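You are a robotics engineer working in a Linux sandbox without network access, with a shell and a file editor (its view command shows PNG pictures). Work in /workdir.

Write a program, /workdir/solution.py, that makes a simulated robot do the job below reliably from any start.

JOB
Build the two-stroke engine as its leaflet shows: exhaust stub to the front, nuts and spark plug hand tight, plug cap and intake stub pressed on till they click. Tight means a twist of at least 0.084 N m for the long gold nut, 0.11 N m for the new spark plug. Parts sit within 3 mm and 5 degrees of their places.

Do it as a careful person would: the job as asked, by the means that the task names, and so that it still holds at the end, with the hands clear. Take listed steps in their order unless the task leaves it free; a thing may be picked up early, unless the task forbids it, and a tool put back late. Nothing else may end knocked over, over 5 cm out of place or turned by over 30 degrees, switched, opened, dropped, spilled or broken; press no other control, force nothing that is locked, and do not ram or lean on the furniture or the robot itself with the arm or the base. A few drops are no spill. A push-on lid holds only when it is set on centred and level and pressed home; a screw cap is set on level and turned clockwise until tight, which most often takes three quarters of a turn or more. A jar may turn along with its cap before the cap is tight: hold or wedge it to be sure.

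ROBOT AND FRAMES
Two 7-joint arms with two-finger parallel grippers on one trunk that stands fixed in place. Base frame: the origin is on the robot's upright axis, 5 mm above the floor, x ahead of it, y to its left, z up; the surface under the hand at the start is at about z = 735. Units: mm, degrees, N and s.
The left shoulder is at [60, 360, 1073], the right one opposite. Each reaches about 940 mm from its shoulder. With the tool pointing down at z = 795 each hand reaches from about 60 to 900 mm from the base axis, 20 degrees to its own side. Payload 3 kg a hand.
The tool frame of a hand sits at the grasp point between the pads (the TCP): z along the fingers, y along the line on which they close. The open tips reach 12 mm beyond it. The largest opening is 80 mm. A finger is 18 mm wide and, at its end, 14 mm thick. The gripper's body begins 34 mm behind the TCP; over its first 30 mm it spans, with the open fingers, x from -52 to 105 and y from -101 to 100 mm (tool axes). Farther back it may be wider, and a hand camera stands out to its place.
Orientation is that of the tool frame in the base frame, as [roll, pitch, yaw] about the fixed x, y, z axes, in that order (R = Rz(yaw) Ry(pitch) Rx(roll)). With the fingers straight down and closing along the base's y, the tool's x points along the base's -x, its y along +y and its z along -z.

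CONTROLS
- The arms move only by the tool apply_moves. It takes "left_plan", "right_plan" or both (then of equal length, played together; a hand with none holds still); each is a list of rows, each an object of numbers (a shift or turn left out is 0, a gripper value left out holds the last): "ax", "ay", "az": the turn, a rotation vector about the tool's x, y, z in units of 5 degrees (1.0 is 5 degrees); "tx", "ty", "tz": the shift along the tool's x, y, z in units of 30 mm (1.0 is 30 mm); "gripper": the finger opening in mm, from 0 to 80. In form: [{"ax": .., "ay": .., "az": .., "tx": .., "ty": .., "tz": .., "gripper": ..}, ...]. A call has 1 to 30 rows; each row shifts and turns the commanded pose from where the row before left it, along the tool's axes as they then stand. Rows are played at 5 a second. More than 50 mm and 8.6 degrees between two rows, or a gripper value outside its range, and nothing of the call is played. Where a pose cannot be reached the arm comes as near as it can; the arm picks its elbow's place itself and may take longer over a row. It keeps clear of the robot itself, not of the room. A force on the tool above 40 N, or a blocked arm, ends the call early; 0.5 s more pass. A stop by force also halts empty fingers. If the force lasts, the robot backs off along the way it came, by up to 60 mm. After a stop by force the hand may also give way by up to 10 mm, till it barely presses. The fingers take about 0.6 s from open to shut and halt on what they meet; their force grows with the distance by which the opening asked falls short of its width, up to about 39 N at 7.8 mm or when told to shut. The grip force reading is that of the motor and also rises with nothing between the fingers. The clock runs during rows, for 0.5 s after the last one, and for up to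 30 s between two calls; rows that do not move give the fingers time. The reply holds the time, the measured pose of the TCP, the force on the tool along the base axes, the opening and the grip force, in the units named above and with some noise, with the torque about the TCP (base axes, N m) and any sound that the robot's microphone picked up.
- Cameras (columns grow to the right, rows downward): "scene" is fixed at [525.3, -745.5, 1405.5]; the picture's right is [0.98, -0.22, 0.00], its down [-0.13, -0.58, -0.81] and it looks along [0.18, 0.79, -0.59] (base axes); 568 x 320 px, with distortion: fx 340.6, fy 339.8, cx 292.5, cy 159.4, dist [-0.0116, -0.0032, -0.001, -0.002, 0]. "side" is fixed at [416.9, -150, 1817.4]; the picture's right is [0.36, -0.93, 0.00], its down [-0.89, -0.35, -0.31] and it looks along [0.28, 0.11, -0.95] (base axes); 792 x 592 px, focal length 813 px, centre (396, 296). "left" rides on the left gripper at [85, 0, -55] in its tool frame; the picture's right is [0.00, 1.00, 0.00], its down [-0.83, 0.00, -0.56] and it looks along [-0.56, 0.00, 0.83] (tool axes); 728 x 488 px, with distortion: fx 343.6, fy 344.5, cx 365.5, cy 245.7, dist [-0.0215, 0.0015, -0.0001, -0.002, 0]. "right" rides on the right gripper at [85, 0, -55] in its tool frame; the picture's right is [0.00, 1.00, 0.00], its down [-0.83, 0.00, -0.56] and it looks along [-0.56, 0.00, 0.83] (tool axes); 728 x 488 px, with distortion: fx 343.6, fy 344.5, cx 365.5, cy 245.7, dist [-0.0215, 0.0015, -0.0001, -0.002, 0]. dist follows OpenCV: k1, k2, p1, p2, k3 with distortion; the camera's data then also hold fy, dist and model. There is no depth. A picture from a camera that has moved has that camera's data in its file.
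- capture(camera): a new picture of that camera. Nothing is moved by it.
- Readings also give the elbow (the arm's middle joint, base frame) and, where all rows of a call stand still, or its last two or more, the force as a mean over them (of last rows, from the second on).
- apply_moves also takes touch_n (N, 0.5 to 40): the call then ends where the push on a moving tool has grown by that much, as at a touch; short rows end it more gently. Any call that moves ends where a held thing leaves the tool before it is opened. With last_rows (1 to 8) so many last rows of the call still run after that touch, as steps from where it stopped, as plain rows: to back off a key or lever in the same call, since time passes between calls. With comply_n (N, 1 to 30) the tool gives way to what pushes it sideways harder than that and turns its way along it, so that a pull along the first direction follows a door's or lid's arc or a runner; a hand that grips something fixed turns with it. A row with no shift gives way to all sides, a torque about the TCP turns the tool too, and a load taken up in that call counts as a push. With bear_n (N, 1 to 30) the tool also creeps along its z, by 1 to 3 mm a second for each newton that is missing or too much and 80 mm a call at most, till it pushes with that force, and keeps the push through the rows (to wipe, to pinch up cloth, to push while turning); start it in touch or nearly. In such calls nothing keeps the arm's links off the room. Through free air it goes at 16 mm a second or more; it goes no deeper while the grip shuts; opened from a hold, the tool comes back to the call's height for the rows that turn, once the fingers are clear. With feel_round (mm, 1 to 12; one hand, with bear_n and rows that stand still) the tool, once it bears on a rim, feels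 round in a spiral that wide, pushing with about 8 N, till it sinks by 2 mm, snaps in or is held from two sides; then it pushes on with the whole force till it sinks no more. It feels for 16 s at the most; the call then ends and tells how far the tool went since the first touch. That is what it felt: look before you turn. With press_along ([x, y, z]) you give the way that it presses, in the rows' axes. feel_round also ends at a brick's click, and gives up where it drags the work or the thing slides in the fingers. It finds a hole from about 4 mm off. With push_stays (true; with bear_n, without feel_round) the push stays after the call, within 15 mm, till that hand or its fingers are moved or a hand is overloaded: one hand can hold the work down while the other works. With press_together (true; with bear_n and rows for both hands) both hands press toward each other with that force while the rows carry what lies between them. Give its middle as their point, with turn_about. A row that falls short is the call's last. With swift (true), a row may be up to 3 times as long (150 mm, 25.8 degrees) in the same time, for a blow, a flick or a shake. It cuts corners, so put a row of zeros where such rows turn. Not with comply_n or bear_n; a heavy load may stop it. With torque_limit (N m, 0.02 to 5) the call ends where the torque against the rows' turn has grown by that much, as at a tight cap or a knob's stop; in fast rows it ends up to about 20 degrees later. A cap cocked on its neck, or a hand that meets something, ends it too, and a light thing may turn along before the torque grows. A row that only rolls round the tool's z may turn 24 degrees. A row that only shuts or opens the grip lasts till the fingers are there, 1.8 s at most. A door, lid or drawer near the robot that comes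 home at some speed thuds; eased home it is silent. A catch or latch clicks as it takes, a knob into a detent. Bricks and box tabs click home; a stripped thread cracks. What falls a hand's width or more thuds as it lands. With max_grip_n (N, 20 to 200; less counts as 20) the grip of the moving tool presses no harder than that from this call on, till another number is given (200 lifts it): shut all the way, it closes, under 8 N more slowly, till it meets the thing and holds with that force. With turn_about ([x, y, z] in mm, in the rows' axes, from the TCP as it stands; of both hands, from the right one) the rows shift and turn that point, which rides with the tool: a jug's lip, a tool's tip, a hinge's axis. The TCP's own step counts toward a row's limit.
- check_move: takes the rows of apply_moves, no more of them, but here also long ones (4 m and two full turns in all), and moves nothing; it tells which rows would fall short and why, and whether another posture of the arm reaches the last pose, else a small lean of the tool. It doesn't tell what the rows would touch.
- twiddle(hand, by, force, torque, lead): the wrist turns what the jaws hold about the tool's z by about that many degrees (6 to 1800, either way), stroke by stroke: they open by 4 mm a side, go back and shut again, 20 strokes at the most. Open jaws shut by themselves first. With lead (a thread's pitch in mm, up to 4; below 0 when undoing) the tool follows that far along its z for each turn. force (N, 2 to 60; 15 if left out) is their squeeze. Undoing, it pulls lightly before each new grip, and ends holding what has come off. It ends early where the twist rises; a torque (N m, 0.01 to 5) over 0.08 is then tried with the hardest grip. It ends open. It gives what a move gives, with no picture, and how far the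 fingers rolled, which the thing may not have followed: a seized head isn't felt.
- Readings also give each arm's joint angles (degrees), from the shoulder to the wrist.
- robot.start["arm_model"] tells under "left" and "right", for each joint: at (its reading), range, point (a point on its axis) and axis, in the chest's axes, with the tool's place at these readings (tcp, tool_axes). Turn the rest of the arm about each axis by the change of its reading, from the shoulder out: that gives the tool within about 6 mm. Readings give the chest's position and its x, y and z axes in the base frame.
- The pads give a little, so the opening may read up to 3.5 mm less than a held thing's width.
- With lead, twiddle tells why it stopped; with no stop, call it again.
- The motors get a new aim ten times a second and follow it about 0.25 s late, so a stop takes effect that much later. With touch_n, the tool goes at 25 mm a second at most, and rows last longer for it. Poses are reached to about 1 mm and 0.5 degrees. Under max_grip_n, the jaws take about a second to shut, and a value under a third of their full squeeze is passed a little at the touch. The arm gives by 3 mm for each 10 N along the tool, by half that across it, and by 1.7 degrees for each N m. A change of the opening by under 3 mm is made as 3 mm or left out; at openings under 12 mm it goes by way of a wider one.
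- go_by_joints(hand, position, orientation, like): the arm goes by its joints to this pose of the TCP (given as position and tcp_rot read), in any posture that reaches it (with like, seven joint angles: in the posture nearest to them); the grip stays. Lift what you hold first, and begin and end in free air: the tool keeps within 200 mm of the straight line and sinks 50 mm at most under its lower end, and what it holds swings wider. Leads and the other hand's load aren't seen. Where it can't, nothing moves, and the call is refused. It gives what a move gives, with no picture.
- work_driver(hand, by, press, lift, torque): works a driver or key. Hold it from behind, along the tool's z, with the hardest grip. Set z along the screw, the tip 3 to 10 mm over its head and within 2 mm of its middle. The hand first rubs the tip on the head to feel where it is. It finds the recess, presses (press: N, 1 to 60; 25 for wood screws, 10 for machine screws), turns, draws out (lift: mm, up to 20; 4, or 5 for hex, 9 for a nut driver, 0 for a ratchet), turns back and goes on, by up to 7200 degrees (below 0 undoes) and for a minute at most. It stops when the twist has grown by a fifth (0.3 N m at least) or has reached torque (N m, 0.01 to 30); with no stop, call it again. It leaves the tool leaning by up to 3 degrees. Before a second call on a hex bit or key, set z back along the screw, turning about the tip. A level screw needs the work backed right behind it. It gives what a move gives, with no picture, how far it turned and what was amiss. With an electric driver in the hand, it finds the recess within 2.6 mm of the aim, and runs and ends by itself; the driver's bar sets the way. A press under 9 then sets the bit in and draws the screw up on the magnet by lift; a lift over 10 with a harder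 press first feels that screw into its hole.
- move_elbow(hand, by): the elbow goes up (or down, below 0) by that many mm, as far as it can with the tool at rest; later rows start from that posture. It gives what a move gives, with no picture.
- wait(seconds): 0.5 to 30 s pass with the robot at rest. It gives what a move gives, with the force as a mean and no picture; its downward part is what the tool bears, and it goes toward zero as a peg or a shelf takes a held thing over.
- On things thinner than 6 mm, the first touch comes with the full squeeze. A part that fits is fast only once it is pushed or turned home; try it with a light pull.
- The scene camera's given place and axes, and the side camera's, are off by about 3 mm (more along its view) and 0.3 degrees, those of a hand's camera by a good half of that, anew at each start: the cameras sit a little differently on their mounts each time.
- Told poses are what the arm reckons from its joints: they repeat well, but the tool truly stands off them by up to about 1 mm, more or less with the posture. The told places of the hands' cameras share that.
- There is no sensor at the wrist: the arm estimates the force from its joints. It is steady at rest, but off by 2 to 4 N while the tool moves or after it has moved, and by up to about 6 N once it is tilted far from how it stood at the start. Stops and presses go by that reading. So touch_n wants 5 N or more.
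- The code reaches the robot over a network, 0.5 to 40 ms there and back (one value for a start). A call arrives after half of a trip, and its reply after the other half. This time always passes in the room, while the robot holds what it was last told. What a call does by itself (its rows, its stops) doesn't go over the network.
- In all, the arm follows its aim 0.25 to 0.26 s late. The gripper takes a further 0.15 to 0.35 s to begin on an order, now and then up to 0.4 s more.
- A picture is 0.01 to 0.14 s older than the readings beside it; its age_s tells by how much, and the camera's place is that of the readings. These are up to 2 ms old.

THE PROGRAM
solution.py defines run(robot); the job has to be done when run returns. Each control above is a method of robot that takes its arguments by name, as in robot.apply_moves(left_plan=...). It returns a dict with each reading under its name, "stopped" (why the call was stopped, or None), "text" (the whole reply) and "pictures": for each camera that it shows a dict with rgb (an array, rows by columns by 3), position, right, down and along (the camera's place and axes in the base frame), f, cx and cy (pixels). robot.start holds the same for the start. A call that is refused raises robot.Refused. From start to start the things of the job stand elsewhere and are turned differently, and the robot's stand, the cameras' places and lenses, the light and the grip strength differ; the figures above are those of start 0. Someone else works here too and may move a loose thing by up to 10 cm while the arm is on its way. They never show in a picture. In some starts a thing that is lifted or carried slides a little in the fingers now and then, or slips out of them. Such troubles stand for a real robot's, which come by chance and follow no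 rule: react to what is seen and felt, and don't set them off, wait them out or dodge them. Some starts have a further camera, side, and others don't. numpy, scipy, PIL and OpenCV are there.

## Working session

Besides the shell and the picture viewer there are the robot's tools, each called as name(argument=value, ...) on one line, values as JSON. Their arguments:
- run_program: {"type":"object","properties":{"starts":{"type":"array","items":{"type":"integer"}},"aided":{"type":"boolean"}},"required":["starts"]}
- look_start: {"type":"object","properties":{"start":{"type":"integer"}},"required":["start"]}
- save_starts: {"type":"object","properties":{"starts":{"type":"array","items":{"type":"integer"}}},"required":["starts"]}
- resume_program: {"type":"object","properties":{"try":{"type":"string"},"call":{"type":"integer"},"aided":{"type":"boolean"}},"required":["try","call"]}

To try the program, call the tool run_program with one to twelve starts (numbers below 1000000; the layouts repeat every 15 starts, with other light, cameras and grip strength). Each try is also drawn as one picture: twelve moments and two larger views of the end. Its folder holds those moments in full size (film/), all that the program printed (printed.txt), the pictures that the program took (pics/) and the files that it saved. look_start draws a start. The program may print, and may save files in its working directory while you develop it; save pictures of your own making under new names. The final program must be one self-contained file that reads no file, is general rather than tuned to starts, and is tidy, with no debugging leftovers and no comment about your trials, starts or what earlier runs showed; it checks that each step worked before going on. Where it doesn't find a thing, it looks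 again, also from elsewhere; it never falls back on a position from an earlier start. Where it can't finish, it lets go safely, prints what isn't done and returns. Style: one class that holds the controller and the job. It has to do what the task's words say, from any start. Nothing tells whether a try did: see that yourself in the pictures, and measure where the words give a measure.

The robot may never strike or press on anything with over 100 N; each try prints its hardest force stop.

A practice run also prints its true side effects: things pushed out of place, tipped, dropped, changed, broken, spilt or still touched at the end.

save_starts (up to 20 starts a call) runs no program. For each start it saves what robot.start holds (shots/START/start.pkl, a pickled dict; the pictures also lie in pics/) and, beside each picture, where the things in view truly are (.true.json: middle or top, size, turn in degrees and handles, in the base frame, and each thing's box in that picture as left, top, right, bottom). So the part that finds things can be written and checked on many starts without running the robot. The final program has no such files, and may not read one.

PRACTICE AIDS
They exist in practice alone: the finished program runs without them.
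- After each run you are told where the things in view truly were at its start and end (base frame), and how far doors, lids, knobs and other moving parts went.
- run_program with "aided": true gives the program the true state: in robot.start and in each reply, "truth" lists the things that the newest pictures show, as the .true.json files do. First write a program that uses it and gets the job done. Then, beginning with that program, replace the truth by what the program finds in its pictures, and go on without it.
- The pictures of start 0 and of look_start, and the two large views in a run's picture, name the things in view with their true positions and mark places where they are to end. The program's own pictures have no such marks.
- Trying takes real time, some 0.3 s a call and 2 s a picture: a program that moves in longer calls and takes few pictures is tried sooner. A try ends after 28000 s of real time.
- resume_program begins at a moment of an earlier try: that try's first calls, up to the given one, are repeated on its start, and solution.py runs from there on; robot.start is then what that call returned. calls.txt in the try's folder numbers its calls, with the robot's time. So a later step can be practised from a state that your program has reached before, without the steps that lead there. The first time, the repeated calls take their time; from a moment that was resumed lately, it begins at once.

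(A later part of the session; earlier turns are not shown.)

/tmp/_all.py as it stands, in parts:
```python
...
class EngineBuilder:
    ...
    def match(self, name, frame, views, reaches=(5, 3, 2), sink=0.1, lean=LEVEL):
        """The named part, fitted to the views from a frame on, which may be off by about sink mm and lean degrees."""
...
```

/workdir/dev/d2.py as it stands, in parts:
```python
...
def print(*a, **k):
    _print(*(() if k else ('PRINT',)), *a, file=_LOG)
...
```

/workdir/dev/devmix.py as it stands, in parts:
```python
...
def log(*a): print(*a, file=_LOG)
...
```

```bash
cd /workdir && cat src/60_plan.py src/70_handle.py
```

```text
    # ---- planning

    def crowding(self, terrain, hand, tools, gaps):
        """How far tool poses have to rise to be clear, and a cost for how close they then still are."""
        lifts = np.maximum(0.0, self.lift_needed(terrain, hand, tools, gaps))
        near = self.overlaps(terrain, hand, raised(tools, lifts), gaps[-1:], ROOMY)
        return lifts, np.clip(near[:2].max(0), 0, 8) / 5 + 5 * (near[2] > -4)

    def best_taking(self, terrain, hand, part, frame, grip):
        """The easiest way to get a grip on a part at a frame: its cost, the part's like frame, and the tool in it."""
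        likes = frame @ part.likes
        cost = self.strain(hand, raised(likes @ grip.taking, [[0], [50]])).max(0)
        likes, cost = likes[np.isfinite(cost)], cost[np.isfinite(cost)]
        if not len(likes):
            return Record(cost=np.inf)
        tools = likes @ grip.taking
        lifts, crowded = self.crowding(terrain, hand, tools, [grip.width, grip.opening])
        bite = bite_of(carry(inverse(grip.frame), grip.zone) - lifts[:, None, None] * tools[:, None, 2, :3])
        cost = np.where(bite < 0.4, np.inf, cost + crowded + 5 * np.maximum(0, 1 - bite) + self.dislike(tools))
        best = cost.argmin()
        return Record(cost=cost[best], hand=hand, grip=grip, like=likes[best], cramped=crowded[best] >= 5,
                      low=bool(part.face and lifts[best] > 0), swivel=0.0, toll=0,
                      tool=inverse(likes[best]) @ raised(tools[best], lifts[best]))

    def dislike(self, tools):
        """A cost for tool poses that are much like those that have failed."""
        return sum(6 * (norm((tools - failed) * [25, 25, 25, 1], axis=(1, 2)) < 15) for failed in self.shunned)

    def best_setting(self, terrain, hand, goal, hold, width):
        """The easiest of a goal's frames for a part with the tool at `hold` in it, and how far it has to fall."""
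        cost = self.strain(hand, raised(goal.frames @ hold, [[0], [goal.depth + 20]])).max(0)
        frames, cost = goal.frames[np.isfinite(cost)], cost[np.isfinite(cost)]
        if not len(frames):
            return Record(cost=np.inf)
        drops, crowded = self.crowding(terrain, hand, raised(frames @ hold, goal.least_drop), [width, width + 8])
        drops += goal.least_drop
        cost = np.where(drops > goal.drop, np.inf, cost + crowded + 2 * drops / (goal.drop + 4))
        best = cost.argmin()
        return Record(cost=cost[best], frame=frames[best], drop=drops[best], mouth=max(goal.depth, drops[best]))

    def plan(self, name, frame, goal=None, terrain=None, grips=None):
        """The hand and grip that bring a part from a frame to a goal most easily, or None."""
        part, best = kind_of(name), Record(cost=np.inf)
        terrain = terrain or self.terrain(but=name)
        for grip, hand in product(sorted(grips or part.grips, key=cost_of), HANDS):
            if grip.cost >= best.cost:
                break
            way = self.best_taking(terrain, hand, part, frame, grip)
            way.cost += grip.cost
            if goal and way.cost < best.cost:
                way.cost += self.best_setting(terrain, hand, goal, grip.frame, grip.width).cost
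            best = min(best, way, key=cost_of)
        return best if np.isfinite(best.cost) else None

    def rate_variations(self, terrain, clearance, hand, frame, grip, trials, thinning=1):
        """Costs of variations (pitch, roll, yaw, offset, swivel) of a grip, mostly by the room that they leave."""
        tools, aside, swivels = np.tile(np.eye(4), (len(trials), 1, 1)), trials[:, 4], trials[:, 6]
        tools[:, :3, :3] = Rotation.from_euler("ZXY", trials[:, 2::-1] * [-1, 1, 1], degrees=True).as_matrix()
        tools = frame @ grip.spot @ DOWN @ tools @ shifted(inverse(PAD_SPOT), -trials[:, 3:6])
        arm, arriving = self.posture(hand, tools, swivels), self.posture(hand, tools)
        cost, faults = self.effort(hand, arm, UTMOST)
        zones = [carry(frame, grip.zone + grip.spot[:3, 1] * side * grip.width * (grip.play < 45)) for side in (0.5, -0.5)]
        bite = np.min([bite_of((zone - tools[:, None, :3, 3]) @ tools[:, :3, :3]) for zone in zones], 0)
        cost += 2 * norm(trials[:, [1, 3, 4, 6]] / [10, 5, 9, 40], axis=1) ** 2 + 20 * np.maximum(0, 1 - bite) ** 2
        finger = fingers_at(2).skin
        finger = finger[finger[:, 1] > 0][::thinning] - (0, 1, 0)
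        digs = [depth_in(terrain(TIGHT), shifted(tools, side * gap / 2 * tools[:, :3, 1]), finger * [1, side, 1]) + 0.7
                for side in (1, -1) for gap in (grip.width, np.minimum(80, grip.opening + 2 * abs(aside[:, None])))]
        room = np.min([clearance(link, points[::thinning]) - depth for link, points, depth in (
            (tools, PALM, PALM_DEPTH), (tools, FLANGES[hand], ARM_DEPTH),
            (arm.wrist, WRIST, ARM_DEPTH), (arm.forearm, FOREARM, ARM_DEPTH))], 0)
        faults += np.maximum(0, [np.abs(arm.turn + wrap(arriving.turn - arm.turn)) - UTMOST.turn, 5 * (bite < 0.3),
                                 np.abs(aside * tools[:, 2, 1]) - 2.5, np.max(digs, 0), 2 - room]).sum(0)
        cost = cost / 2 + np.interp(room, (2, 4, 6, 8, 11, 15), (20, 13, 8, 4, 1.5, 0))
        return np.where(faults > 0, NO_WAY + faults + cost / 10, cost) + self.dislike(tools)

    def cramped_ways(self, name, frame, terrain):
        """Ways to a part that the usual grips hardly get at, bred from very many hand poses."""
        part, clearance, ways = kind_of(name), clearance_round(terrain(0), frame[:3, 3]), []
        likes = frame @ part.half_turns
        likes = likes[likes[:, 2, 2] > likes[:, 2, 2].max() - 1]
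        for hand, like, grip in product(HANDS, likes, [grip for grip in part.grips if grip.plain]):
            limits = np.array([60 if like[2, 2] > 0.9 else 180, 25 if part.model.radius < 35 else 8, grip.play,
                               6, 33 if part.model.radius < 15 and grip.play > 45 else 2, 5, 80])
            rate = partial(self.rate_variations, terrain, clearance, hand, like, grip)
            cost, (pitch, roll, yaw, *offset, swivel) = best_bred(rate, limits, self.chance)
            opening = min(80, grip.opening + 2 * abs(offset[1]))
            like, spot = (like @ pose(yaw=yaw), grip.spot) if grip.play > 45 else (like, grip.spot @ pose(yaw=yaw))
            varied = grip_at(grip.width, grip.zone, spot, opening, 0.0, pitch, roll, offset)
            if cost + 5 < NO_WAY:
                ways.append(Record(cost=cost + 5 + grip.cost, hand=hand, grip=varied, like=like, cramped=True,
                                   low=False, swivel=swivel, toll=0, tool=varied.taking))
        return ways

    def next_way(self, name, seat, terrain):
        """The easiest way for a part to its seat, or else to a place on the bench that helps; or None."""
        frame, best, cramped = self.things[name].frame, Record(cost=np.inf), None
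        unavoidable = seat and min(grip.cost + self.best_setting(terrain, hand, seat, grip.frame, grip.width).cost
                                   for grip in kind_of(name).grips if grip.cost < 4 for hand in HANDS)
        for detour, goal in enumerate([seat] + self.way_stations(name)):
            toll = DETOUR * (detour + 2 * (detour >= self.stages.get(name, np.inf)))
            if not goal or best.cost < toll + 3:
                continue
            ways = [way for way in [self.plan(name, frame, goal, terrain)] if way]
            if detour and min([best.cost - toll] + [way.cost for way in ways]) > 8:
                cramped = self.cramped_ways(name, frame, terrain) if cramped is None else cramped
                ways += [Record(**vars(way)) for way in cramped
                         if np.isfinite(self.best_setting(terrain, way.hand, goal, way.grip.frame, way.grip.width).cost)]
            for way in ways:
                way.cost, way.detour, way.toll = way.cost + (toll or -min(unavoidable, 20)), detour, toll
            best = min([best] + ways, key=cost_of)
        return best if np.isfinite(best.cost) else None

    def in_the_way(self, name):
        """The loose parts that keep the hands from a part."""
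        loose = [other for other in SEATS if other in self.things and other not in self.fitted and other != name]
        fixed = [thing for other, thing in self.things.items() if other not in loose and other != name]
        way = self.next_way(name, None, terrain_of(fixed, self.bench))
        return [other for other in loose if way and self.lift_needed(
            terrain_of([self.things[other]], 0), way.hand, way.like @ way.tool, [way.grip.opening]) > 0]

    def seat_of(self, name):
        """The goal for a part on the engine. A gasket is let go before the palm gets between the studs."""
        part = kind_of(name)
        seat, depth = self.things[part.base].frame @ pose(*SEATS[name], part.seat), part.mouth - part.seat
        return Record(frames=seat @ part.seat_turns, depth=depth, drop=part.drop, base=part.base,
                      least_drop=max(0.0, depth - 36) if part.face else 0.0)

    def way_stations(self, name):
        """Goals on the bench, the best first: upright, lying top to the robot, lying, tipped out, and anyhow."""
        part = kind_of(name)
        fallen = np.array([turn @ rests[0] @ half for rests in part.rests[1:] for turn in turns(45)
                           for half in part.half_turns]).reshape(-1, 4, 4)
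        lying = fallen[fallen[:, 2, 2] > -0.9]
        choices = (turns(30), 4), (lying[lying[:, 0, 2] < -0.6], 4), (lying, 4), (lying, 28), (fallen, 4)
        return [self.free_spots(name, frames, drop) for frames, drop in choices if len(frames)]

    def free_spots(self, name, rests, drop):
        """A goal on the bench in front of the crankcase, well away from other things."""
        room = cv2.distanceTransform(np.uint8(self.terrain(but=name)(0) < self.bench + 1), cv2.DIST_L2, 3)
        spots = carry(self.things["crankcase"].frame, list(product(range(-160, 281, 20), (-135, -160, -185), [0])))
        space = np.minimum(height_at(room, spots), kind_of(name).model.radius + 70)
        spots = spots[space > space.max() - 8]
        frames = shifted(rests, spots[::1 + len(spots) // 6, None]).reshape(-1, 4, 4)
        return Record(frames=frames, depth=0.0, drop=drop, base=None, least_drop=0.0)

    # ---- taking and setting down

    def lose(self, name, place, reason):
        self.things.pop(name, None)
        self.stages.pop(name, None)
        self.missing[name], self.held = place, None
        raise Setback(reason)

    def drift(self, name, view):
        """The small move from where a fixed thing is known to be to where it is by a hand's picture."""
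        known = self.things[name]
        seen = guess(known.model, known.frame, [1, 1, 0.5, 0.005, 0.005, 0.3], known.names)
        fit([seen], [view], (4, 2))
        return seen.frame @ inverse(known.frame)

    def follow(self, name, views, reaches):
        """Refit a resting part to close views. It counts as missing if the last view should show it but does not."""
        known = self.things[name]
        if name in self.fitted:
            return self.drift("crankcase", views[-1]) @ known.frame
        slack = 0.7, ASLANT if known.slack[3] == ASLANT else LEVEL
        last = self.match(name, known.frame, views[-1:], reaches, *slack)
        if last.seen > len(known.model.points) / 4:
            if last.score < PRESENT and oddness_in(views[-1:], name)(carry(last.frame, last.model.skin)).mean() < 0.3:
                self.lose(name, known.frame[:3, 3], "it was no longer at its place")
            self.register(name, self.match(name, known.frame, views, reaches, *slack))
        return self.things[name].frame

    def approach(self, name, way):
        """Bring the open fingers round a part, watching it on the way down. Gives the last picture."""
        hand, views, target, opening = way.hand, [], way.like @ way.tool, way.grip.opening
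        self.things[name].frame = way.like
        self.make_way_for(hand)
        height = max(70, self.lift_needed(self.terrain(), hand, target, [opening], ROOMY, way.swivel) + 8)
        if not self.travel(hand, raised(target, height), gap=opening, descent=height, swivel=way.swivel):
            raise Setback("the hand was stopped on its way")
        terrain = self.terrain(but=name)
        for height, reaches in ((height, (10, 6, 3, 2)), (25, (10, 6, 3, 2)), (2 * way.low, (4, 2)))[not way.cramped:]:
            views.append(self.look(hand))
            target = self.follow(name, views, reaches) @ way.tool
            if self.lift_needed(terrain, hand, target, [opening - 2], (0, -2, 0), way.swivel) > 3:
                raise Setback("it was not quite where it had been seen")
            target = raised(target, height)
            self.settle(hand, target, speed=25 if easy(way) else 8, touch_n=7)
            if norm(self.tool(hand)[:3, 3] - target[:3, 3]) > 3:
                self.shunned.append(way.like @ way.tool)
                raise Setback("the hand could not get at it")
        if way.low and not self.move(hand, raised(self.aim[hand], -4), speed=5, touch_n=5):
            self.move(hand, raised(self.aim[hand], 0.3), rest=1)
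        views.append(self.look(hand))
        self.follow(name, views, (4, 2))
        return views[-1]

    def take(self, name, way):
        """Close the fingers on a part, note how it lies between them, and lift it."""
        hand, grip, part = way.hand, way.grip, kind_of(name)
        view = self.approach(name, way)
        thing = self.things[name]
        if part.face:
            self.colours[name] = colour_of(view, thing.frame, part.face, name)
        self.set_gap(hand, 0, max_grip_n=part.squeeze)
        if not part.gaps[0] < self.gap(hand) - grip.width < part.gaps[1]:
            self.shunned.append(view.tool)
            self.set_gap(hand, min(80, max(grip.opening, self.gap(hand) + 4)))
            self.lose(name, thing.frame[:3, 3], "the fingers did not close on it")
        off = inverse(view.tool @ PAD_SPOT) @ thing.frame @ grip.taking @ PAD_SPOT
        frame = PAD_SPOT @ twist(off[:3, 3] * [1, 0, 1], rotvec(off) * [0, 1, 0]) @ inverse(grip.frame @ PAD_SPOT)
        self.register(name, guess(part.model, frame, np.ones(6), held=True, axes=inverse(frame) @ plumb_in(view.tool)))
        self.hand, self.held, self.width = hand, name, max(grip.width, self.gap(hand))
        self.rise(32, speed=50)
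        self.check_hold()

    def rise(self, least, speed=80):
        """Lift the working hand straight up, out of all tight places."""
        aim, gap = self.aim[self.hand], self.gap(self.hand)
        lift = self.lift_needed(self.terrain(), self.hand, aim, [gap], ROOMY) + 10
        self.move(self.hand, raised(aim, max(lift, least)), speed=speed, rest=1)

    def load(self):
        """The held part, if it is still held."""
        if "left the tool" in self.reading["text"]:
            self.move(self.hand, rest=10)
        if self.gap(self.hand) < 0.4 * self.width:
            self.lose(self.held, self.tool(self.hand)[:3, 3], "it slipped out of the fingers")
        return self.things[self.held]

    def check_hold(self):
        """See whether the held part has sunk or swung between the pads. Gives the picture."""
        known, view, part = self.load(), self.look(self.hand), kind_of(self.held)
        now, before = plumb_in(view.tool), known.frame @ known.axes
        gasket = part.grips is GASKET_GRIPS     # the closing pads may tip it or turn it

        def trial(plumb, sink, swing, roll, spin, slack):
            frame = plumb @ twist((0, 0, sink), (roll, swing, 0)) @ inverse(plumb) @ known.frame @ pose(yaw=spin)
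            thing = guess(known.model, frame, slack, known.names, held=True, axes=inverse(frame) @ plumb)
            fit([thing], [view], (10, 6, 3, 2) if gasket else (5, 3, 2))
            change = inverse(plumb) @ thing.frame @ inverse(known.frame @ pose(yaw=spin)) @ plumb
            pinched = (np.abs(carry(thing.frame, known.model.skin)[:, ::2]) < (PAD_HALF + 3, TIP + 1)).all(1).any()
            thing.merit = (pinched * thing.score * thing.seen / (thing.seen + 10)
                           - min(0.1, (rotvec(change)[1] / 60) ** 2) - (change[0, 3] / slack[0] / 16) ** 2)
            return thing

        shares = np.linspace(0, 1, 1 + round(angle_between(now[:3, 2], before[:3, 2]) / 25))
        plumbs, rolls = [between(now, before, share) for share in shares], (0, -7, 7) if gasket else (0,)
        spins = (0, 20, 40) if part.lead else range(-45, 46, 15) if part.model is REED and self.width > 44 else (0,)
        best = trial(now, 0, 0, 0, 0, [0.02, 1, 0.02, 0.05, 0.05, 0.2])
        for enough, sinks, swings, aside in ((0.7, range(-8 if gasket else -2, 11, 2), range(-10, 11, 5), 0.1),
                                             (0.55, range(-9, 25, 3), range(-48, 49, 8), 1.0)):
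            if best.merit < enough:
                slid = max((trial(*start, [max(aside, 0.5 * gasket), 0.5, 1, 0.5, 2, 1])
                            for start in product(plumbs, sinks, swings, rolls, spins)), key=lambda thing: thing.merit)
                best = slid if slid.merit > max(PRESENT, best.merit + 0.12) else best
        self.register(self.held, best)
        return view

    def centre(self, frame):
        """Bring the held part to a frame in small steps, till it is well centred."""
        target = frame @ inverse(self.load().frame)
        self.settle(self.hand, raised(target, 2), speed=40)
        for attempt in range(7):
            miss = target[:3, 3] - self.tool(self.hand)[:3, 3]
            if attempt and norm(miss[:2]) < 0.3 + 0.05 * attempt:
                break
            self.move(self.hand, shifted(self.aim[self.hand], miss * [0.7, 0.7, 1]), speed=15)

    def line_up(self, goal):
        """Hold the part just over its goal, going by pictures that show both. Gives the chosen setting, or None."""
        for _ in range(4):
            held = self.load()
            setting = self.best_setting(self.terrain(), self.hand, goal, inverse(held.frame), self.width)
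            if not np.isfinite(setting.cost):
                break
            arrived = self.travel(self.hand, raised(setting.frame, setting.mouth + 16) @ inverse(held.frame), load=held,
                                  descent=setting.mouth + 16 - setting.drop)
            view = self.check_hold()
            if not arrived or norm(rotvec(inverse(held.frame) @ self.load().frame)) > 3:
                continue
            if goal.base:
                setting.frame = self.drift(goal.base, view) @ setting.frame
            for _ in range(3):
                before = carry(self.load().frame, held.model.skin)
                self.centre(raised(setting.frame, setting.mouth + 4))
                self.check_hold()
                if norm(carry(self.load().frame, held.model.skin) - before, axis=1).max() < 0.8:
                    break
            return setting
        return None

    def height_over(self, frame):
        return (self.tool(self.hand) @ self.load().frame)[2, 3] - frame[2, 3]

    def bear(self, force, *targets, **options):
        """Push straight down with a force, while the tool goes through the targets."""
        down = -self.tool(self.hand)[2, :3]
        self.move(self.hand, *targets, rest=5, bear_n=force, press_along=down.tolist(), **options)

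    def lower(self, frame, heights, enough):
        """Lower the held part by stages, feeling for the way in where it catches. Tells whether it got low enough."""
        for speed, height in zip((10, max(8, 20 * self.aim[self.hand][2, 2] ** 2)), heights):
            while (start := self.height_over(frame)) > height + 1:
                if self.move(self.hand, raised(self.aim[self.hand], height - start), speed=speed, touch_n=6):
                    break
                if (caught := self.height_over(frame)) > enough:
                    self.bear(9, feel_round=3)
                if norm((self.tool(self.hand) @ self.load().frame - frame)[:2, 3]) > 6:
                    return False
                if self.height_over(frame) > caught - 1.5:
                    return self.height_over(frame) < enough
        return self.height_over(frame) < enough

    def press_home(self):
        """Push the held part on. Tells whether it clicked."""
        self.sounds = set()
        self.bear(30)
        if not self.sounds & CLICKS:
            self.move(self.hand, raised(self.aim[self.hand], -35), speed=12)
        return bool(self.sounds & CLICKS)

    def put(self, goal):
        """Set the held part down at a goal and leave it. Tells whether that worked; if not, it is still held."""
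        part = kind_of(self.held)
        for _ in range(3):
            if not (setting := self.line_up(goal)):
                break
            last = setting.drop if setting.drop > (2 if part.slides_down else max(part.drop, 4)) else -3.0
            enough = goal.drop + 6 if part.slides_down else 6 if part.pressed or part.lead else setting.drop + 3
            enough = max(2.0, min(goal.depth - 2.2, enough)) if goal.base else 8.0
            if self.lower(setting.frame, (max(goal.depth - 7, last), last), max(enough, last + 1.5)):
                if not (goal.base and part.pressed) or self.press_home():
                    self.leave(setting.frame)
                    return True
            self.aim[self.hand] = self.tool(self.hand)
            self.rise(setting.mouth + 16 - self.height_over(setting.frame), speed=40)
            self.check_hold()
        return False

    def leave(self, frame):
        """Let go of the held part, which is to come to rest at a frame, and rise from it."""
        self.set_gap(self.hand, self.width + 8)
        self.register(self.held, guess(kind_of(self.held).model, frame, np.ones(6)))
        self.held = None
        self.rise(35)

    def set_aside(self):
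        """Put the held part down on a free spot, however it is held."""
        held, tool = self.load(), self.tool(self.hand)
        spot = self.free_spots(self.held, np.eye(4), 0).frames[0][:3, 3]
        skin = carry(tool @ held.frame, held.model.skin)
        self.travel(self.hand, shifted(tool, spot - (*skin.mean(0)[:2], skin[:, 2].min() - 40)), load=held)
        self.move(self.hand, raised(self.aim[self.hand], -60), speed=20, touch_n=6)
        self.leave(self.tool(self.hand) @ held.frame)
```

```bash
cd /workdir && cat src/80_job.py; cat dev/devmix.py dev/opt.py dev/j1.py; cat dev/d2.py
```

```text
    # ---- the job

    def on_guide(self, name, views):
        """The best fit of a part on its seat, with its height over that seat."""
        part, goal = kind_of(name), self.seat_of(name)
        spin = 0.01 if part.period == ROUND else 10 if part.lead else 1
        fits = [guess(part.model, raised(frame, height), [0.5, 0.5, 3, 1, 1, spin], (name,))
                for frame in goal.frames[:4 if part.lead else 1]
                for height in np.arange(-part.thread, np.clip(part.drop, 2.5, 9), 2.0)]
        for thing in fits:
            fit([thing], views, (4, 3, 2))
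        best = max(fits, key=lambda thing: thing.score)
        best.height = best.frame[2, 3] - goal.frames[0][2, 3]
        return best

    def ring_shows(self, name, view):
        """Whether a gasket or washer shows on its studs: by its hue, and on the head by being darker than that."""
        part, seat, brightest = kind_of(name), self.seat_of(name).frames[0], np.inf
        if "head" in self.fitted:
            brightest = colour_of(view, raised(self.things["head"].frame, 23.7), 10.5, name).mean() - 0.3
        colours = [colour_of(view, raised(seat, height), part.face, name) for height in range(0, part.drop // 2, 8)]
        return any(np.ptp(colour - self.colours[name]) < 0.35 and colour.mean() < brightest for colour in colours)

    def confirm(self, name):
        """Make sure by pictures that a part is on its seat. Gives its height over the seat."""
        part, seat = kind_of(name), self.seat_of(name).frames[0]
        for least in (FOUND, PRESENT):
            views = ([self.look(self.hand)] if least == FOUND
                     else self.look_at(carry(seat, part.model.middle), 170, 2, but=name))
            if not part.face and (thing := self.on_guide(name, views)).score > least and thing.seen > 24:
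                if part.lead or thing.height <= 2.5:
                    height = seat[2, 3] + thing.height * bool(part.lead)
                    thing.frame = pose(*thing.frame[:2, 3], height, yaw_of(thing.frame))
                self.register(name, thing)
                return thing.height
            if part.face and any(self.ring_shows(name, view) for view in views):
                self.register(name, guess(part.model, seat, np.ones(6)))
                return 0.0
        return self.lose(name, seat[:3, 3], "it is not on its seat")

    def bring(self, name, seat=None):
        """Carry a part to its seat, or else to a better place on the bench. Tells whether it is on the seat."""
        way = self.next_way(name, seat, self.terrain(but=name))
        for other in self.in_the_way(name) if seat and not easy(way) else ():
            if not easy(way):
                self.persist(self.fetch, other, tries=3)
                way = self.next_way(name, seat, self.terrain(but=name))
        if not way:
            raise Setback("no hand can get at it")
        self.take(name, way)
        for stage, goal in list(enumerate([seat] + self.way_stations(name)))[way.detour:]:
            if self.put(goal):
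                self.stages[name] = stage or np.inf
                return goal is seat
        self.set_aside()
        self.lose(name, self.tool(self.hand)[:3, 3], "it had to be put aside")

    def place(self, name):
        """Get a part onto its seat."""
        part, seat = kind_of(name), self.seat_of(name)
        if name in self.missing:
            fell_at = self.missing[name]
            if not part.pressed and fell_at is not None and norm((fell_at - seat.frames[0][:3, 3])[:2]) < 45:
                with suppress(Setback):
                    if self.confirm(name) < 2.5 or part.slides_down:
                        return
        if name in self.missing:
            self.search(name)
        if not any(self.bring(name, seat) for _ in range(5)):
            raise Setback("it could not be brought to its seat")
        if self.confirm(name) > 2.5 and not (part.slides_down or part.pressed):
            raise Setback("it does not sit right")

    def work_in(self, name):
        """Take a dowel that has slid down its stud, and work it to the bottom of its hole."""
        seat = self.things[name].frame = self.seat_of(name).frames[0]
        way = self.plan(name, seat) or min(self.cramped_ways(name, seat, self.terrain(name)), key=cost_of, default=None)
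        if not way:
            return
        way.tool = inverse(way.like) @ raised(way.like @ way.tool, 3.5)
        self.approach(name, way)
        self.hand = way.hand
        self.set_gap(way.hand, 0, max_grip_n=200)
        spiral = [carry(pose(yaw=45 * i), (1.6 * np.sin(i * np.pi / 24), 0, 0)) for i in range(25)]
        self.bear(12, *shifted(self.aim[way.hand], spiral))
        self.set_gap(way.hand, way.grip.opening)
        self.rise(35)

    def twiddle(self, name, by, torque):
        """Turn a nut or the plug by at most so many degrees. Tells whether it got as tight as the torque."""
        while by > 30:
            reply = self.call("twiddle", hand=self.hand, by=min(by, 1800), lead=kind_of(name).lead, torque=torque)
            self.aim[self.hand] = self.tool(self.hand)
            if "rose to the torque" in reply["text"]:
                return True
            rolled = re.search(r"fingers rolled: ([\d.]+)", reply["text"])
            by -= max(float(rolled[1]) if rolled else 0, 360)
        return False

    def screw_down(self, name):
        """Turn a nut or the plug that stands on its thread till it is tight."""
        if name in self.missing:
            self.place(name)
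        part, frame = kind_of(name), self.things[name].frame
        if not (way := self.plan(name, frame, grips=part.grips[:1])):
            raise Setback("no hand can turn it")
        self.hand = way.hand
        self.make_way_for(way.hand)
        self.travel(way.hand, raised(way.like @ way.tool, 30), gap=way.grip.opening)
        seen = self.on_guide(name, [self.look(way.hand)])
        self.settle(way.hand, shifted(way.like @ way.tool, (seen.frame - frame)[:3, 3]), touch_n=7)
        snug = self.twiddle(name, 360 * float(max(seen.height + part.thread, 0) + 3) / part.lead, SNUG)
        if snug:
            self.twiddle(name, 90, HAND_TIGHT)
        self.rise(35)
        if self.confirm(name) > 1.8 - part.thread or not snug:
            raise Setback("it is not tight")

    def clear_the_engine(self):
        """Fetch out the parts that would be out of reach once the engine stands taller."""
        tower = guess(TOWER, self.things["crankcase"].frame, np.ones(6))
        for name in list(SEATS)[list(SEATS).index("copper"):]:
            if name in self.things:
                if not self.plan(name, self.things[name].frame, terrain=self.terrain(name, [tower])):
                    with suppress(Setback):
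                        self.persist(self.fetch, name, tries=3)

    def fetch(self, name):
        if name in self.missing:
            self.search(name)
        self.bring(name)

    def persist(self, step, name, tries=9):
        """Try a step on a part till it works."""
        for tries_left in reversed(range(tries)):
            try:
                return step(name)
            except Setback as trouble:
                print(f"The {kind_of(name).label}: {trouble}.")
                if not tries_left:
                    raise

    def install(self, name):
        self.persist(self.place, name)
        if kind_of(name).lead:
            self.persist(self.screw_down, name, tries=4)
        self.fitted.append(name)
        if kind_of(name).model is DOWEL:
            with suppress(Setback):     # the barrel pushes in a dowel that the hands cannot
                self.persist(self.work_in, name, tries=3)

    def build(self):
        """Do the whole job, or as much of it as can be done, and end with the hands empty and clear."""
        troubles = Setback, self.robot.Refused
        self.read_start()
        try:
            self.survey()
            self.clear_the_engine()
            for name in SEATS:
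                self.install(name)
            print("The engine is built.")
        except troubles as trouble:
            print(f"Stopped: {trouble}. Not fitted: {', '.join(name for name in SEATS if name not in self.fitted)}.")
        with suppress(*troubles):
            if self.held:
                self.set_aside()
        for hand in HANDS:
            with suppress(*troubles):
                self.park(hand)


def run(robot):
    EngineBuilder(robot).build()

import pickle, time, json, os, traceback
np.set_printoptions(precision=2, suppress=True, linewidth=200)
_LOG = open('log.txt', 'w', buffering=1)
def log(*a): print(*a, file=_LOG)
def fs(f): return f'{f[:3,3]} r{rotvec(f)}'
def show(t): return f'{t.frame[:3,3]} yaw {yaw_of(t.frame):.2f} tilt {tilt_of(t.frame):.2f} score {t.score:.2f} n {t.seen}'
class Dev(EngineBuilder):
    ncall = 0; truth = (); verbose = True
    def call(self, control, **a):
        r = super().call(control, **a); self.ncall += 1
        if r.get('truth'): self.truth = r['truth']
        if control == 'capture': self.pic = r['text'].strip(); return r
        h = a.get('hand') or ('left' if 'left_plan' in a else 'right')
        ex = [t[:330] for t in r['text'].split('\n') if not t.startswith(('left_', 'right_', 'clock', 'chest', 'right joints', 'left joints', 'stops so far', 'hardest press'))]
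        opt = {k: v for k, v in a.items() if not k.endswith('_plan') and k not in ('hand', 'position', 'orientation', 'like')}
        if control == 'go_by_joints': log(f'  #{self.ncall} joints {h}', np.round(a['like']), np.round(np.array(r[h + '_joint angles']) - a['like']))
        if ex or (self.verbose and opt and list(opt)!=['touch_n']):
            log(f'  #{self.ncall} {control} {h} {opt} p{r.get(h+"_position")} F{r.get(h+"_force")} gap {r.get(h+"_finger_gap")}/{r.get(h+"_finger_force")}', ' | '.join(ex).replace("the force on the tool changed by as much as was asked; the commanded pose now lies on the row's line, as far along as the tool got", 'TOUCH'))
        return r
    def tr(self, word):
        return [(t['centre'], t['yaw'], t['tilt']) for t in self.truth if word in t['name']]
    def save(self, tag):
        log(f'CHECKPOINT {tag} call {self.ncall} clock {self.reading["clock"]}')
        pickle.dump({k: v for k, v in self.__dict__.items() if k not in ('robot', 'reading', 'first_views')}, open(f'ck{self.ncall}.pkl', 'wb'))
    def restore(self, path):
        self.__dict__.update(pickle.load(open(path, 'rb')))
RESUME=None;UPTO=None;ONLY=None

def wrapm(name, after):
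    old = getattr(EngineBuilder, name)
    def new(s, *a, **k):
        t0 = time.process_time(); r = old(s, *a, **k); s.dt = time.process_time() - t0
        after(s, r, *a, **k); return r
    setattr(Dev, name, new)
def rel(s, f): return fs(inverse(s.things['crankcase'].frame) @ f)
def ttilt(f): return f'{np.degrees(np.arccos(min(1,-f[2,2]))):.0f}'
def real_wrist(s, w):
    return f"turn err {SIDE[w.hand] * (s.reading[w.hand + '_joint angles'][6] + 45) - s.posture(w.hand, s.tool(w.hand), w.swivel).turn:.1f}"
def dway(s, r, n):
    f = r.like @ r.tool; a = s.posture(r.hand, f, r.swivel)
    return f'{r.hand} c{r.cost:.0f} det{r.detour} tilt {ttilt(f)} grip {ttilt(r.grip.frame)} w{r.grip.width} yaw {yaw_of(f):.0f} turn {a.turn:.0f} span {a.span:.0f} open {r.grip.opening:.0f}' + f' CRAMPED swivel {r.swivel:.0f}' * bool(r.cramped)
wrapm('next_way', lambda s, r, n, *a, **k: log('PLAN', n, r and dway(s, r, n), f'{s.dt:.0f}s'))
wrapm('approach', lambda s, r, n, w: log(' at', show(s.things[n]), real_wrist(s, w) if w.cost > 8 else ''))
wrapm('check_hold', lambda s, r: log(f' hold #{s.ncall}', fs(DOWN @ s.load().frame), f'{s.load().score:.2f}/{s.load().seen}', 'firm' if s.load().slack[0] < .05 else 'LOOSE', s.gap(s.hand)))
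wrapm('line_up', lambda s, r, *a: log(' line_up', r and (rel(s, r.frame), f'drop {r.drop:.1f}')))
wrapm('lower', lambda s, r, f, hs, e: log(f' lower {r} {e:.1f}', fs(inverse(f) @ s.tool(s.hand) @ s.load().frame)))
wrapm('on_guide', lambda s, r, n, v, *a, **k: log(f' guide #{s.ncall} h {r.height:.1f}', rel(s, r.frame), f'{r.score:.2f}/{r.seen}'))
wrapm('ring_shows', lambda s, r, n, v: log(f' ring #{s.ncall}', r, colour_of(v, s.seat_of(n).frames[0], kind_of(n).face, n), s.colours[n], colour_of(v, raised(s.things['head'].frame, 23.7), 10.5, n) if 'head' in s.fitted else ''))
wrapm('work_in', lambda s, r, n: log(' worked', [(round(c[2] - s.bench - 7.5, 1), t) for c, _, t in s.tr('dowel')]))
wrapm('spot', lambda s, r, n, *a, **k: True and log(f' spot #{s.ncall}', n, r and show(s.things[n])))
wrapm('survey', lambda s, r: s.save('survey'))
_print = print
def print(*a, **k):
    _print(*a, **k)
    if 'file' not in k: log('PRINT', *a)
def _install(s, n):
    s.save(n); log(time.ctime())
    return EngineBuilder.install(s, n)
Dev.install = _install
def _lose(s, n, *a):
    log(f' LOSE #{s.ncall}', n, a[0], s.tr(kind_of(n).label.split()[-1])); EngineBuilder.lose(s, n, *a)
Dev.lose = _lose
def _search(s, n):
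    s.nsearch = getattr(s, 'nsearch', 0)
    if s.nsearch >= 2: raise RuntimeError('search failed twice')
    s.save('search')
    try: EngineBuilder.search(s, n)
    except Setback: s.nsearch += 1; raise
    finally: log(' TRUE', s.tr(kind_of(n).label.split()[-1]))
Dev.search = _search
def run(robot):
    s = Dev(robot)
    try:
        if RESUME:
            s.restore(RESUME)
            for n in list(SEATS)[len(s.fitted):UPTO]: s.install(n)
        else:
            s.read_start(); s.survey(); s.clear_the_engine()
            for n in ONLY or list(SEATS)[:UPTO]: s.install(n)
    except Exception as e: log(traceback.format_exc()); print('FAILED', repr(e))
    for h in HANDS: s.park(h)
    print('fitted', len(s.fitted))

WORDS = {'head': 'finned head', 'plug': 'spark', 'cap': 'zzz', 'stub': 'zzz', 'green': 'green', 'copper': 'copper'}
def near_truth(s, n):
    known = [carry(t.frame, t.model.middle) for k, t in s.things.items() if k != n and k in SEATS] + s.gone
    return [t for t in s.tr(WORDS.get(n, kind_of(n).label.split()[-1])) if min([99] + [norm(np.array(t[0]) - k) for k in known]) > 8]
def local_search(s, n):
    place = s.missing[n]; s.save('search ' + n)
    if place is None: return EngineBuilder.search(s, n)
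    views = s.look_at(np.append(place[:2], s.bench), 330, 3); T = near_truth(s, n)
    ok = s.spot(n, views, place[:2], (190, 190))
    if not T: s.call('capture', camera='scene'); T = near_truth(s, n)
    if not ok and T and np.abs(T[0][0] - place)[:2].max() > 150:
        log('FAR'); s.missing[n] = None
        with suppress(Setback): EngineBuilder.search(s, n); ok = True
    mid = carry(s.things[n].frame, kind_of(n).model.middle) if ok else None
    log('FALLEN', n, 'from', place, 'true', T, 'found', mid, ok and show(s.things[n]))
    if T and (not ok or norm(mid - T[0][0]) > 6):
        s.look_at(np.array(T[0][0]), 190, 2); log(f'CLOSE #{s.ncall}'); s.things.pop(n, None); ok = False
        s.gone.append(np.array(T[0][0])); r = kind_of(n).model.radius
        s.things['junk ' + n] = guess(shape([prism(AXIS, float(r), -float(r), float(min(r, 20)))], 10), pose(*T[0][0]), np.ones(6))
    if not ok: raise RuntimeError('not found')
Dev.search = local_search
def dropping(s, hand, target, gap=None, load=None, **k):
    if load and s.held == s.doomed:
        s.doomed = None
        route = s.route(s.terrain(), hand, s.tool(hand), target, s.gap(hand), load)
        k = int(len(route) * s.rng.uniform(0, .9)); s.move(hand, *route[:k + 1], speed=150); s.move(hand, *route[k:k + 3], speed=120, gap=min(80, s.width + 6))
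        log('DROP', s.held, rel(s, route[k])); s.move(hand, rest=10)
        EngineBuilder.lose(s, s.held, route[min(k + 1, len(route) - 1)][:3, 3], 'dropped')
    return EngineBuilder.travel(s, hand, target, gap, load, **k)
Dev.travel = dropping
_next = Dev.next_way
def next_way(s, n, *a):
    w = _next(s, n, *a); s.nones += not w
    if s.nones > 3: raise RuntimeError('no way')
    return w
Dev.next_way = next_way
_screw = EngineBuilder.screw_down
Dev.screw_down = lambda s, n: n == 'plug' and _screw(s, n)
def run(robot):
    s = Dev(robot); s.gone = []; s.doomed = None; s.nones = 0; t0 = time.time(); s.read_start(); s.survey()
    s.rng = np.random.default_rng(int(abs(robot.start['left_position'][0]) * 10) + SEED)
    with suppress(Exception): s.clear_the_engine()
    for n in SEATS:
        if time.time() - t0 > 7000: break
        need = {'copper': 'barrel', 'head': 'barrel', 'washer': 'head', 'nut': 'head', 'plug': 'head', 'cap': 'plug', 'stub': 'reed'}.get(n.split()[0])
        if need and need not in s.fitted or n in ('washer 2', 'nut 2', 'nut 4'): continue
        s.doomed = n if s.rng.uniform() < (.4 if n in ('barrel', 'head') else 1) else None; s.nones = 0
        try:
            s.install(n); log('RESULT ok', n, near_truth(s, n))
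        except Exception as e:
            log('RESULT fail', n, repr(e) if isinstance(e, (Setback, RuntimeError)) else traceback.format_exc())
            with suppress(Exception):
                if s.held: s.set_aside()
    for h in HANDS: s.park(h)
def print(*a, **k):
    _print(*(() if k else ('PRINT',)), *a, file=_LOG)
SEED = 0
```

```bash
cd /workdir && sed -n 252,293p src/50_arms.py; sed -n 1,8p src/55_survey.py; cat dev/ed.py; cat dev/ck.py; cat dev/f8.py; cat dev/lg.sh dev/seg.sh
```

```text
    def travel(self, hand, target, gap=None, load=None, descent=0.0, swivel=0.0):
        """Go to a pose, keeping the arm and its load well clear, ready for a descent. Tells whether it got there."""
        start = self.aim[hand] = self.tool(hand)
        terrain, bottom = self.terrain(), raised(target, -descent)
        route = self.route(terrain, hand, start, target, max(gap or 0.0, self.gap(hand)), load)
        if route[0][2, 3] > start[2, 3] + 5 and not self.move(hand, route[0], speed=150):
            return False
        self.set_posture(hand, self.tool(hand), 0.0, 30)
        if not self.move(hand, *route, gap=gap, speed=120 if load else 235):
            return False
        close = self.overlaps(terrain, hand, bottom, [0], AMPLE, swivel)[2] > -15
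        self.set_posture(hand, bottom, swivel, 3 if close else 40)
        self.aim[hand] = self.tool(hand)
        return self.move(hand, route[-1], target, speed=100, rest=1)

    def park(self, hand):
        spot = pose(400, 520 * SIDE[hand], self.bench + 440, 15 * SIDE[hand]) @ DOWN
        if norm(self.tool(hand)[:3, 3] - spot[:3, 3]) > 30:
            self.travel(hand, spot)

    def make_way_for(self, hand):
        self.park("left" if hand == "right" else "right")

    # ---- cameras

    def read_start(self):
        start = self.robot.start
        for hand in HANDS:
            self.mounts[hand] = guess(None, np.eye(4), [2, 2, 3, 0.25, 0.25, 0.25])
            told = make_view(start["pictures"][hand], self.mounts[hand]).told
            self.camera_in_tool[hand] = inverse(self.tool(hand)) @ told
            self.models[hand] = start["arm_model"][hand]
            self.shoulder[hand] = np.dot(self.models[hand]["point"][1], start["chest axes"]) + start["chest position"]

    def look(self, hand, picture=None):
        view = make_view(picture or self.call("capture", camera=hand)["pictures"][hand], self.mounts[hand])
        view.tool = view.told @ inverse(self.camera_in_tool[hand])
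        view.blockers = [("fingers", fingers_at(round(self.gap(hand) * 2) / 2), view.tool)]
        view.blockers += [(name, thing.model, frame_in(view, thing)) for name, thing in self.things.items()]
        return view

    def sight(self, hand, point, heading, pitch, distance):
        """The tool pose that has a point in the middle of the hand's picture."""
        camera = self.camera_in_tool[hand]
        return pose(*point, heading) @ DOWN @ twist(turn=(0, pitch, 0)) @ twist(-carry(camera, UP * distance))

    def look_from(self, hand, frame):
        frame = self.within_reach(hand, frame)
        lift = self.lift_needed(self.terrain(), hand, frame, [80], AMPLE) + 18
def sub(f,a,b):
    f='/workdir/'+f;s=open(f).read(); assert a in s,(f,a); open(f,'w').write(s.replace(a,b,1))
def cut(f,a,b,new):
    f='/workdir/'+f;s=open(f).read(); i=s.index(a); j=s.index(b,i) if b else len(s); open(f,'w').write(s[:i]+new+s[j:])
exec(open('/workdir/dev/lib.py').read())
sys.path.insert(0,"/workdir/dev")
from pm import picmap
def restored(run,start,ck,first=False):
    s=offline(int(start)%15);s.__dict__.update({k:v for k,v in pickle.load(open(f'/workdir/runs/{run}_start{start}/ck{ck}.pkl','rb')).items() if k not in('shoulder','models')})
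    P=picmap(run,start)[0]
    def view(n,gap=80):
        h=P[n].split('_')[-1][:-4];s.reading=dict(s.reading);s.reading[h+'_finger_gap']=gap
        return s.look(h,picture(P[n]))
    s.view=view
    for n,t in s.things.items():
        t.model=kind_of(n).model if n in SEATS else {'crankcase':CRANKCASE,'board':BOARD,'rack':RACK}.get(n,t.model)
    if first:
        cks=sorted(int(f.split('/ck')[1][:-4]) for f in glob.glob(f'/workdir/runs/{run}_start{start}/ck*.pkl'))
        now=s.things;s.things=pickle.load(open(f'/workdir/runs/{run}_start{start}/ck{cks[0]}.pkl','rb'))['things']
        s.first_views=[view(n) for n in sorted(P) if n<=cks[0]][:14];s.first_places={n:middle_of(t) for n,t in s.things.items()};s.things=now
    return s
# replay close stage
exec(open('/workdir/dev/f0.py').read())
from multiprocessing import Pool
def aimed(V):
    A=sum(np.eye(3)-np.outer(v.told[:3,2],v.told[:3,2]) for v in V);b=sum((np.eye(3)-np.outer(v.told[:3,2],v.told[:3,2]))@v.told[:3,3] for v in V);return np.linalg.solve(A,b)
def job(f):
    s=restored(f.run,f.st,f.ck,True);n=f.name;T=np.array(f.true[0]);V=[s.view(c) for c in f.far];c=s.missing[n][:2];out=f.id
    d=lambda L:' '.join(f'[{t.score:.2f}/{t.seen} e{norm(middle_of(t)-T):.0f} t{tilt_of(t.frame):.0f}]' for t in L)
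    K=s.likeliest(n,list(s.unclaimed(n,s.level_fits(n,V,c,(190,190)))),V,c,(190,190),4)
    t=min(K,key=lambda t:norm(middle_of(t)-T))
    P=[k for k in sorted(picmap(f.run,f.st)[0]) if k>f.far[-1]][:8];pairs=[P[i:i+2] for i in range(0,8,2)]+[f.close]
    pairs=[[s.view(k) for k in p] for p in pairs if len(p)==2];C=[p for p in pairs if norm((aimed(p)-T)[:2])<40][0]
    odd=oddness_in(C,n);A=[rescored(x,odd) for x in s.fits_round(n,t,C)];O=list(s.odd_fits(n,C,odd,middle_of(t)[:2],[t.model.radius+15]*2,1))
    R=max((rescored(s.match(n,shifted(fr,T-carry(fr,t.model.middle)+[*np.random.normal(0,.7,2),0]),C,(2,2)),odd) for fr in np.tile(kind_of(n).rests[f.true[2]>45],(4,1,1))),key=merit_of)
    out+=f'\n  round {d(best_apart(A,2))} odd {d(O)} truth {d([R])} in {odd(carry(R.frame,R.model.skin)).mean():.2f} first {merit_of(s.match(n,R.frame,s.first_views,(2,))):.2f} dist {[round(norm(v.told[:3,3]-T)) for v in C]}'
    ims=[around(v,T,16,200,f.id,[x]) for x in (max(A+O,key=merit_of),R) for v in C]
    for v in C:
        v.rgb=np.dstack([np.uint8(np.nan_to_num(odd_pixels(v,n),nan=.3)*255)]*3);ims.append(around(v,T,16,200,''))
    return out,ims
with Pool(2) as p: R=p.map(job,[f for f in falls(sys.argv[1]) if re.search(sys.argv[2],f.id) and f.true],1)
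print('\n'.join(r[0] for r in R));montage('a',sum([r[1] for r in R],[]),6)
#!/bin/bash
# lg.sh RUN START from to : log between checkpoints
sed -n "/CHECKPOINT $3/,/CHECKPOINT ${4:-zzz}/p" /workdir/runs/$1_start$2/log.txt | grep -v "^Mon\|^Tue\|max_grip_n" | sed -E "s/, 'press_along': \[[^]]*\]//; s/ +/ /g; s/\[ /[/g; s/ \]/]/g; s/apply_moves //; s/; the commanded pose is now the measured one//; s/stopped in row/row/; s/ \((left|right) hand\)//; s/'//g" | cut -c1-${W:-210}
#!/bin/bash
# seg.sh RUN START name : log from DROP name to RESULT
awk "/^DROP $3/{p=1} p{print} p&&/^RESULT/{exit}" /workdir/runs/$1_start$2/log.txt | grep -v " joints " | sed 's/; the commanded pose.*//; s/apply_moves//; s/(the readings are from after the stop)//; s/stopped in row [0-9]* ([a-z]* hand)://; s/the force on the tool passed its limit/FORCE/; s/  */ /g' | cut -c1-${W:-170}
```

```bash
cd /workdir && cp -r src old/src_ctx_n && export OMP_NUM_THREADS=1 && python3 - <<'E'
import re,glob,collections,numpy as np
S=collections.defaultdict(list)
for f in glob.glob('runs/03[123]_start*/log.txt'):
    n=None
    for l in open(f):
        if l.startswith('PLAN'): n=l.split()[1]
        m=re.match(r' hold #(\d+).* (\d\.\d\d)/(\d+) ',l)
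        if m: S[n].append((round(float(m[2])*int(m[3])/(int(m[3])+10),2),f[5:-8],m[1]))
for n,v in S.items():
    v.sort();print(n,len(v),np.percentile([x[0] for x in v],[2,5,10,50]),v[:7] if n in('green','copper','barrel','head','reed','stub','cap','plug') else '')
E
cat dev/f0.py; cat dev/f7.py
```

```text
dowel 288 [0.4774 0.51   0.55   0.645 ] 
cap 113 [0.342 0.4   0.598 0.78 ] [(0.19, '031_start4', '673'), (0.29, '031_start4', '679'), (0.33, '031_start4', '697'), (0.38, '031_start4', '676'), (0.39, '031_start4', '703'), (0.4, '031_start4', '662'), (0.4, '031_start4', '686')]
green 121 [0.078 0.28  0.74  0.81 ] [(0.01, '033_start0', '415'), (0.01, '033_start0', '419'), (0.07, '033_start6', '265'), (0.09, '031_start6', '155'), (0.14, '033_start0', '407'), (0.26, '033_start6', '353'), (0.28, '033_start6', '357')]
barrel 117 [0.5924 0.656  0.7    0.75  ] [(0.14, '032_start130', '351'), (0.51, '032_start130', '384'), (0.57, '033_start7', '317'), (0.64, '031_start11', '251'), (0.64, '032_start104', '244'), (0.64, '033_start1', '428'), (0.66, '032_start130', '310')]
copper 95 [0.6976 0.73   0.76   0.8   ] [(0.16, '031_start16', '255'), (0.68, '033_start9', '344'), (0.7, '033_start9', '314'), (0.72, '033_start9', '348'), (0.73, '031_start6', '259'), (0.73, '032_start112', '233'), (0.74, '031_start6', '264')]
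head 88 [0.7074 0.747  0.8    0.87  ] [(0.68, '031_start11', '317'), (0.7, '031_start11', '320'), (0.71, '031_start11', '313'), (0.73, '032_start101', '334'), (0.74, '032_start101', '340'), (0.76, '032_start101', '330'), (0.79, '033_start1', '570')]
washer 313 [0.5048 0.57   0.61   0.73  ] 
nut 293 [0.67  0.72  0.762 0.83 ] 
plug 213 [0.59  0.606 0.64  0.71 ] [(0.5, '031_start14', '707'), (0.53, '031_start11', '652'), (0.56, '031_start14', '697'), (0.56, '032_start112', '559'), (0.59, '031_start11', '683'), (0.59, '031_start6', '595'), (0.59, '032_start110', '629')]
reed 223 [0.38  0.59  0.662 0.78 ] [(0.17, '033_start0', '68'), (0.2, '033_start0', '72'), (0.2, '033_start0', '78'), (0.36, '031_start0', '71'), (0.38, '031_start0', '76'), (0.38, '031_start0', '83'), (0.54, '032_start105', '81')]
stub 114 [0.0578 0.1295 0.473  0.57  ] [(0.02, '033_start4', '1511'), (0.03, '033_start4', '1517'), (0.05, '033_start4', '1514'), (0.08, '033_start4', '1504'), (0.09, '033_start9', '998'), (0.11, '033_start8', '2045'), (0.14, '033_start9', '1001')]
exec(open('/workdir/dev/ck.py').read())
def falls(*runs):
    F=[]
    for run in runs:
      for d in sorted(glob.glob(f'/workdir/runs/{run}_start*')):
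        st=d.split('start')[1];P=sorted(picmap(run,st)[0])
        for l in open(d+'/log.txt'):
            if m:=re.match(r'CHECKPOINT search (.*) call (\d+)',l):
                ck=int(m[2]);f=Record(run=run,st=st,name=m[1],ck=ck,far=[c for c in P if c>ck][:3],close=[],true=None,id=f'{m[1].split()[0]} {run[1:]}:{st}:{ck}',found=None);F.append(f)
            if m:=re.match(r'FALLEN .* true (.*) found (\[.*?\]|None)',l):
                T=eval(m[1]);f.true=T[0] if T else None;f.found=None if m[2]=='None' else np.array(m[2][1:-1].split(),float)
            if m:=re.match(r'CLOSE #(\d+)',l): f.close=[c for c in P if f.far[-1]<c<=int(m[1])][-2:]
    return F
def around(v,p,r,size=150,text='',things=()):
    c=project(v,np.array(p,float));k=size/2/(r*v.focal[0]/carry(inverse(v.told),p)[2])
    M=np.array([[-k,0,size/2+k*c[0]],[0,-k,size/2+k*c[1]]]);im=cv2.warpAffine(v.rgb[...,::-1].copy(),M,(size,size),flags=cv2.INTER_CUBIC);im=(255*(im/255.)**.75).astype(np.uint8)
    for t in things:
        if m:=find_edges(v,t,2):
            for q,o in zip(m.pixels,np.abs(edge_terms(m,.8)[0])<.8): cv2.circle(im,tuple(np.round((M@[*q,1])*8).astype(int)),5,(0,255,0) if o else (255,0,255),-1,cv2.LINE_AA,3)
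    cv2.putText(im,text,(2,11),0,.38,(0,255,255),1);return im
# replay far search
exec(open('/workdir/dev/f0.py').read())
from multiprocessing import Pool
def job(f):
    s=restored(f.run,f.st,f.ck,True);n=f.name;T=np.array(f.true[0]);V=[s.view(c) for c in f.far];c=s.missing[n][:2];out=f.id
    d=lambda L:' '.join(f'[{t.score:.2f}/{t.seen} e{norm(middle_of(t)-T):.0f} t{tilt_of(t.frame):.0f}]' for t in L)
    L=list(s.level_fits(n,V,c,(190,190)));out+='\n  level '+d(best_apart(L,4))
    U=list(s.unclaimed(n,L));out+='\n  unclaimed '+d(best_apart(U,4))
    odd=oddness_in(V,n);O=list(s.odd_fits(n,V,odd,c,(190,190),7));out+='\n  odd '+d(O)+f' oddness {odd(T+np.random.default_rng(0).normal(0,2,(50,3))).mean():.2f}'
    K=s.likeliest(n,U,V,c,(190,190),4);out+='\n  likeliest '+d(K)
    return out
with Pool(2) as p: print('\n'.join(p.map(job,[f for f in falls(sys.argv[1]) if re.search(sys.argv[2],f.id) and f.true],1)))
```

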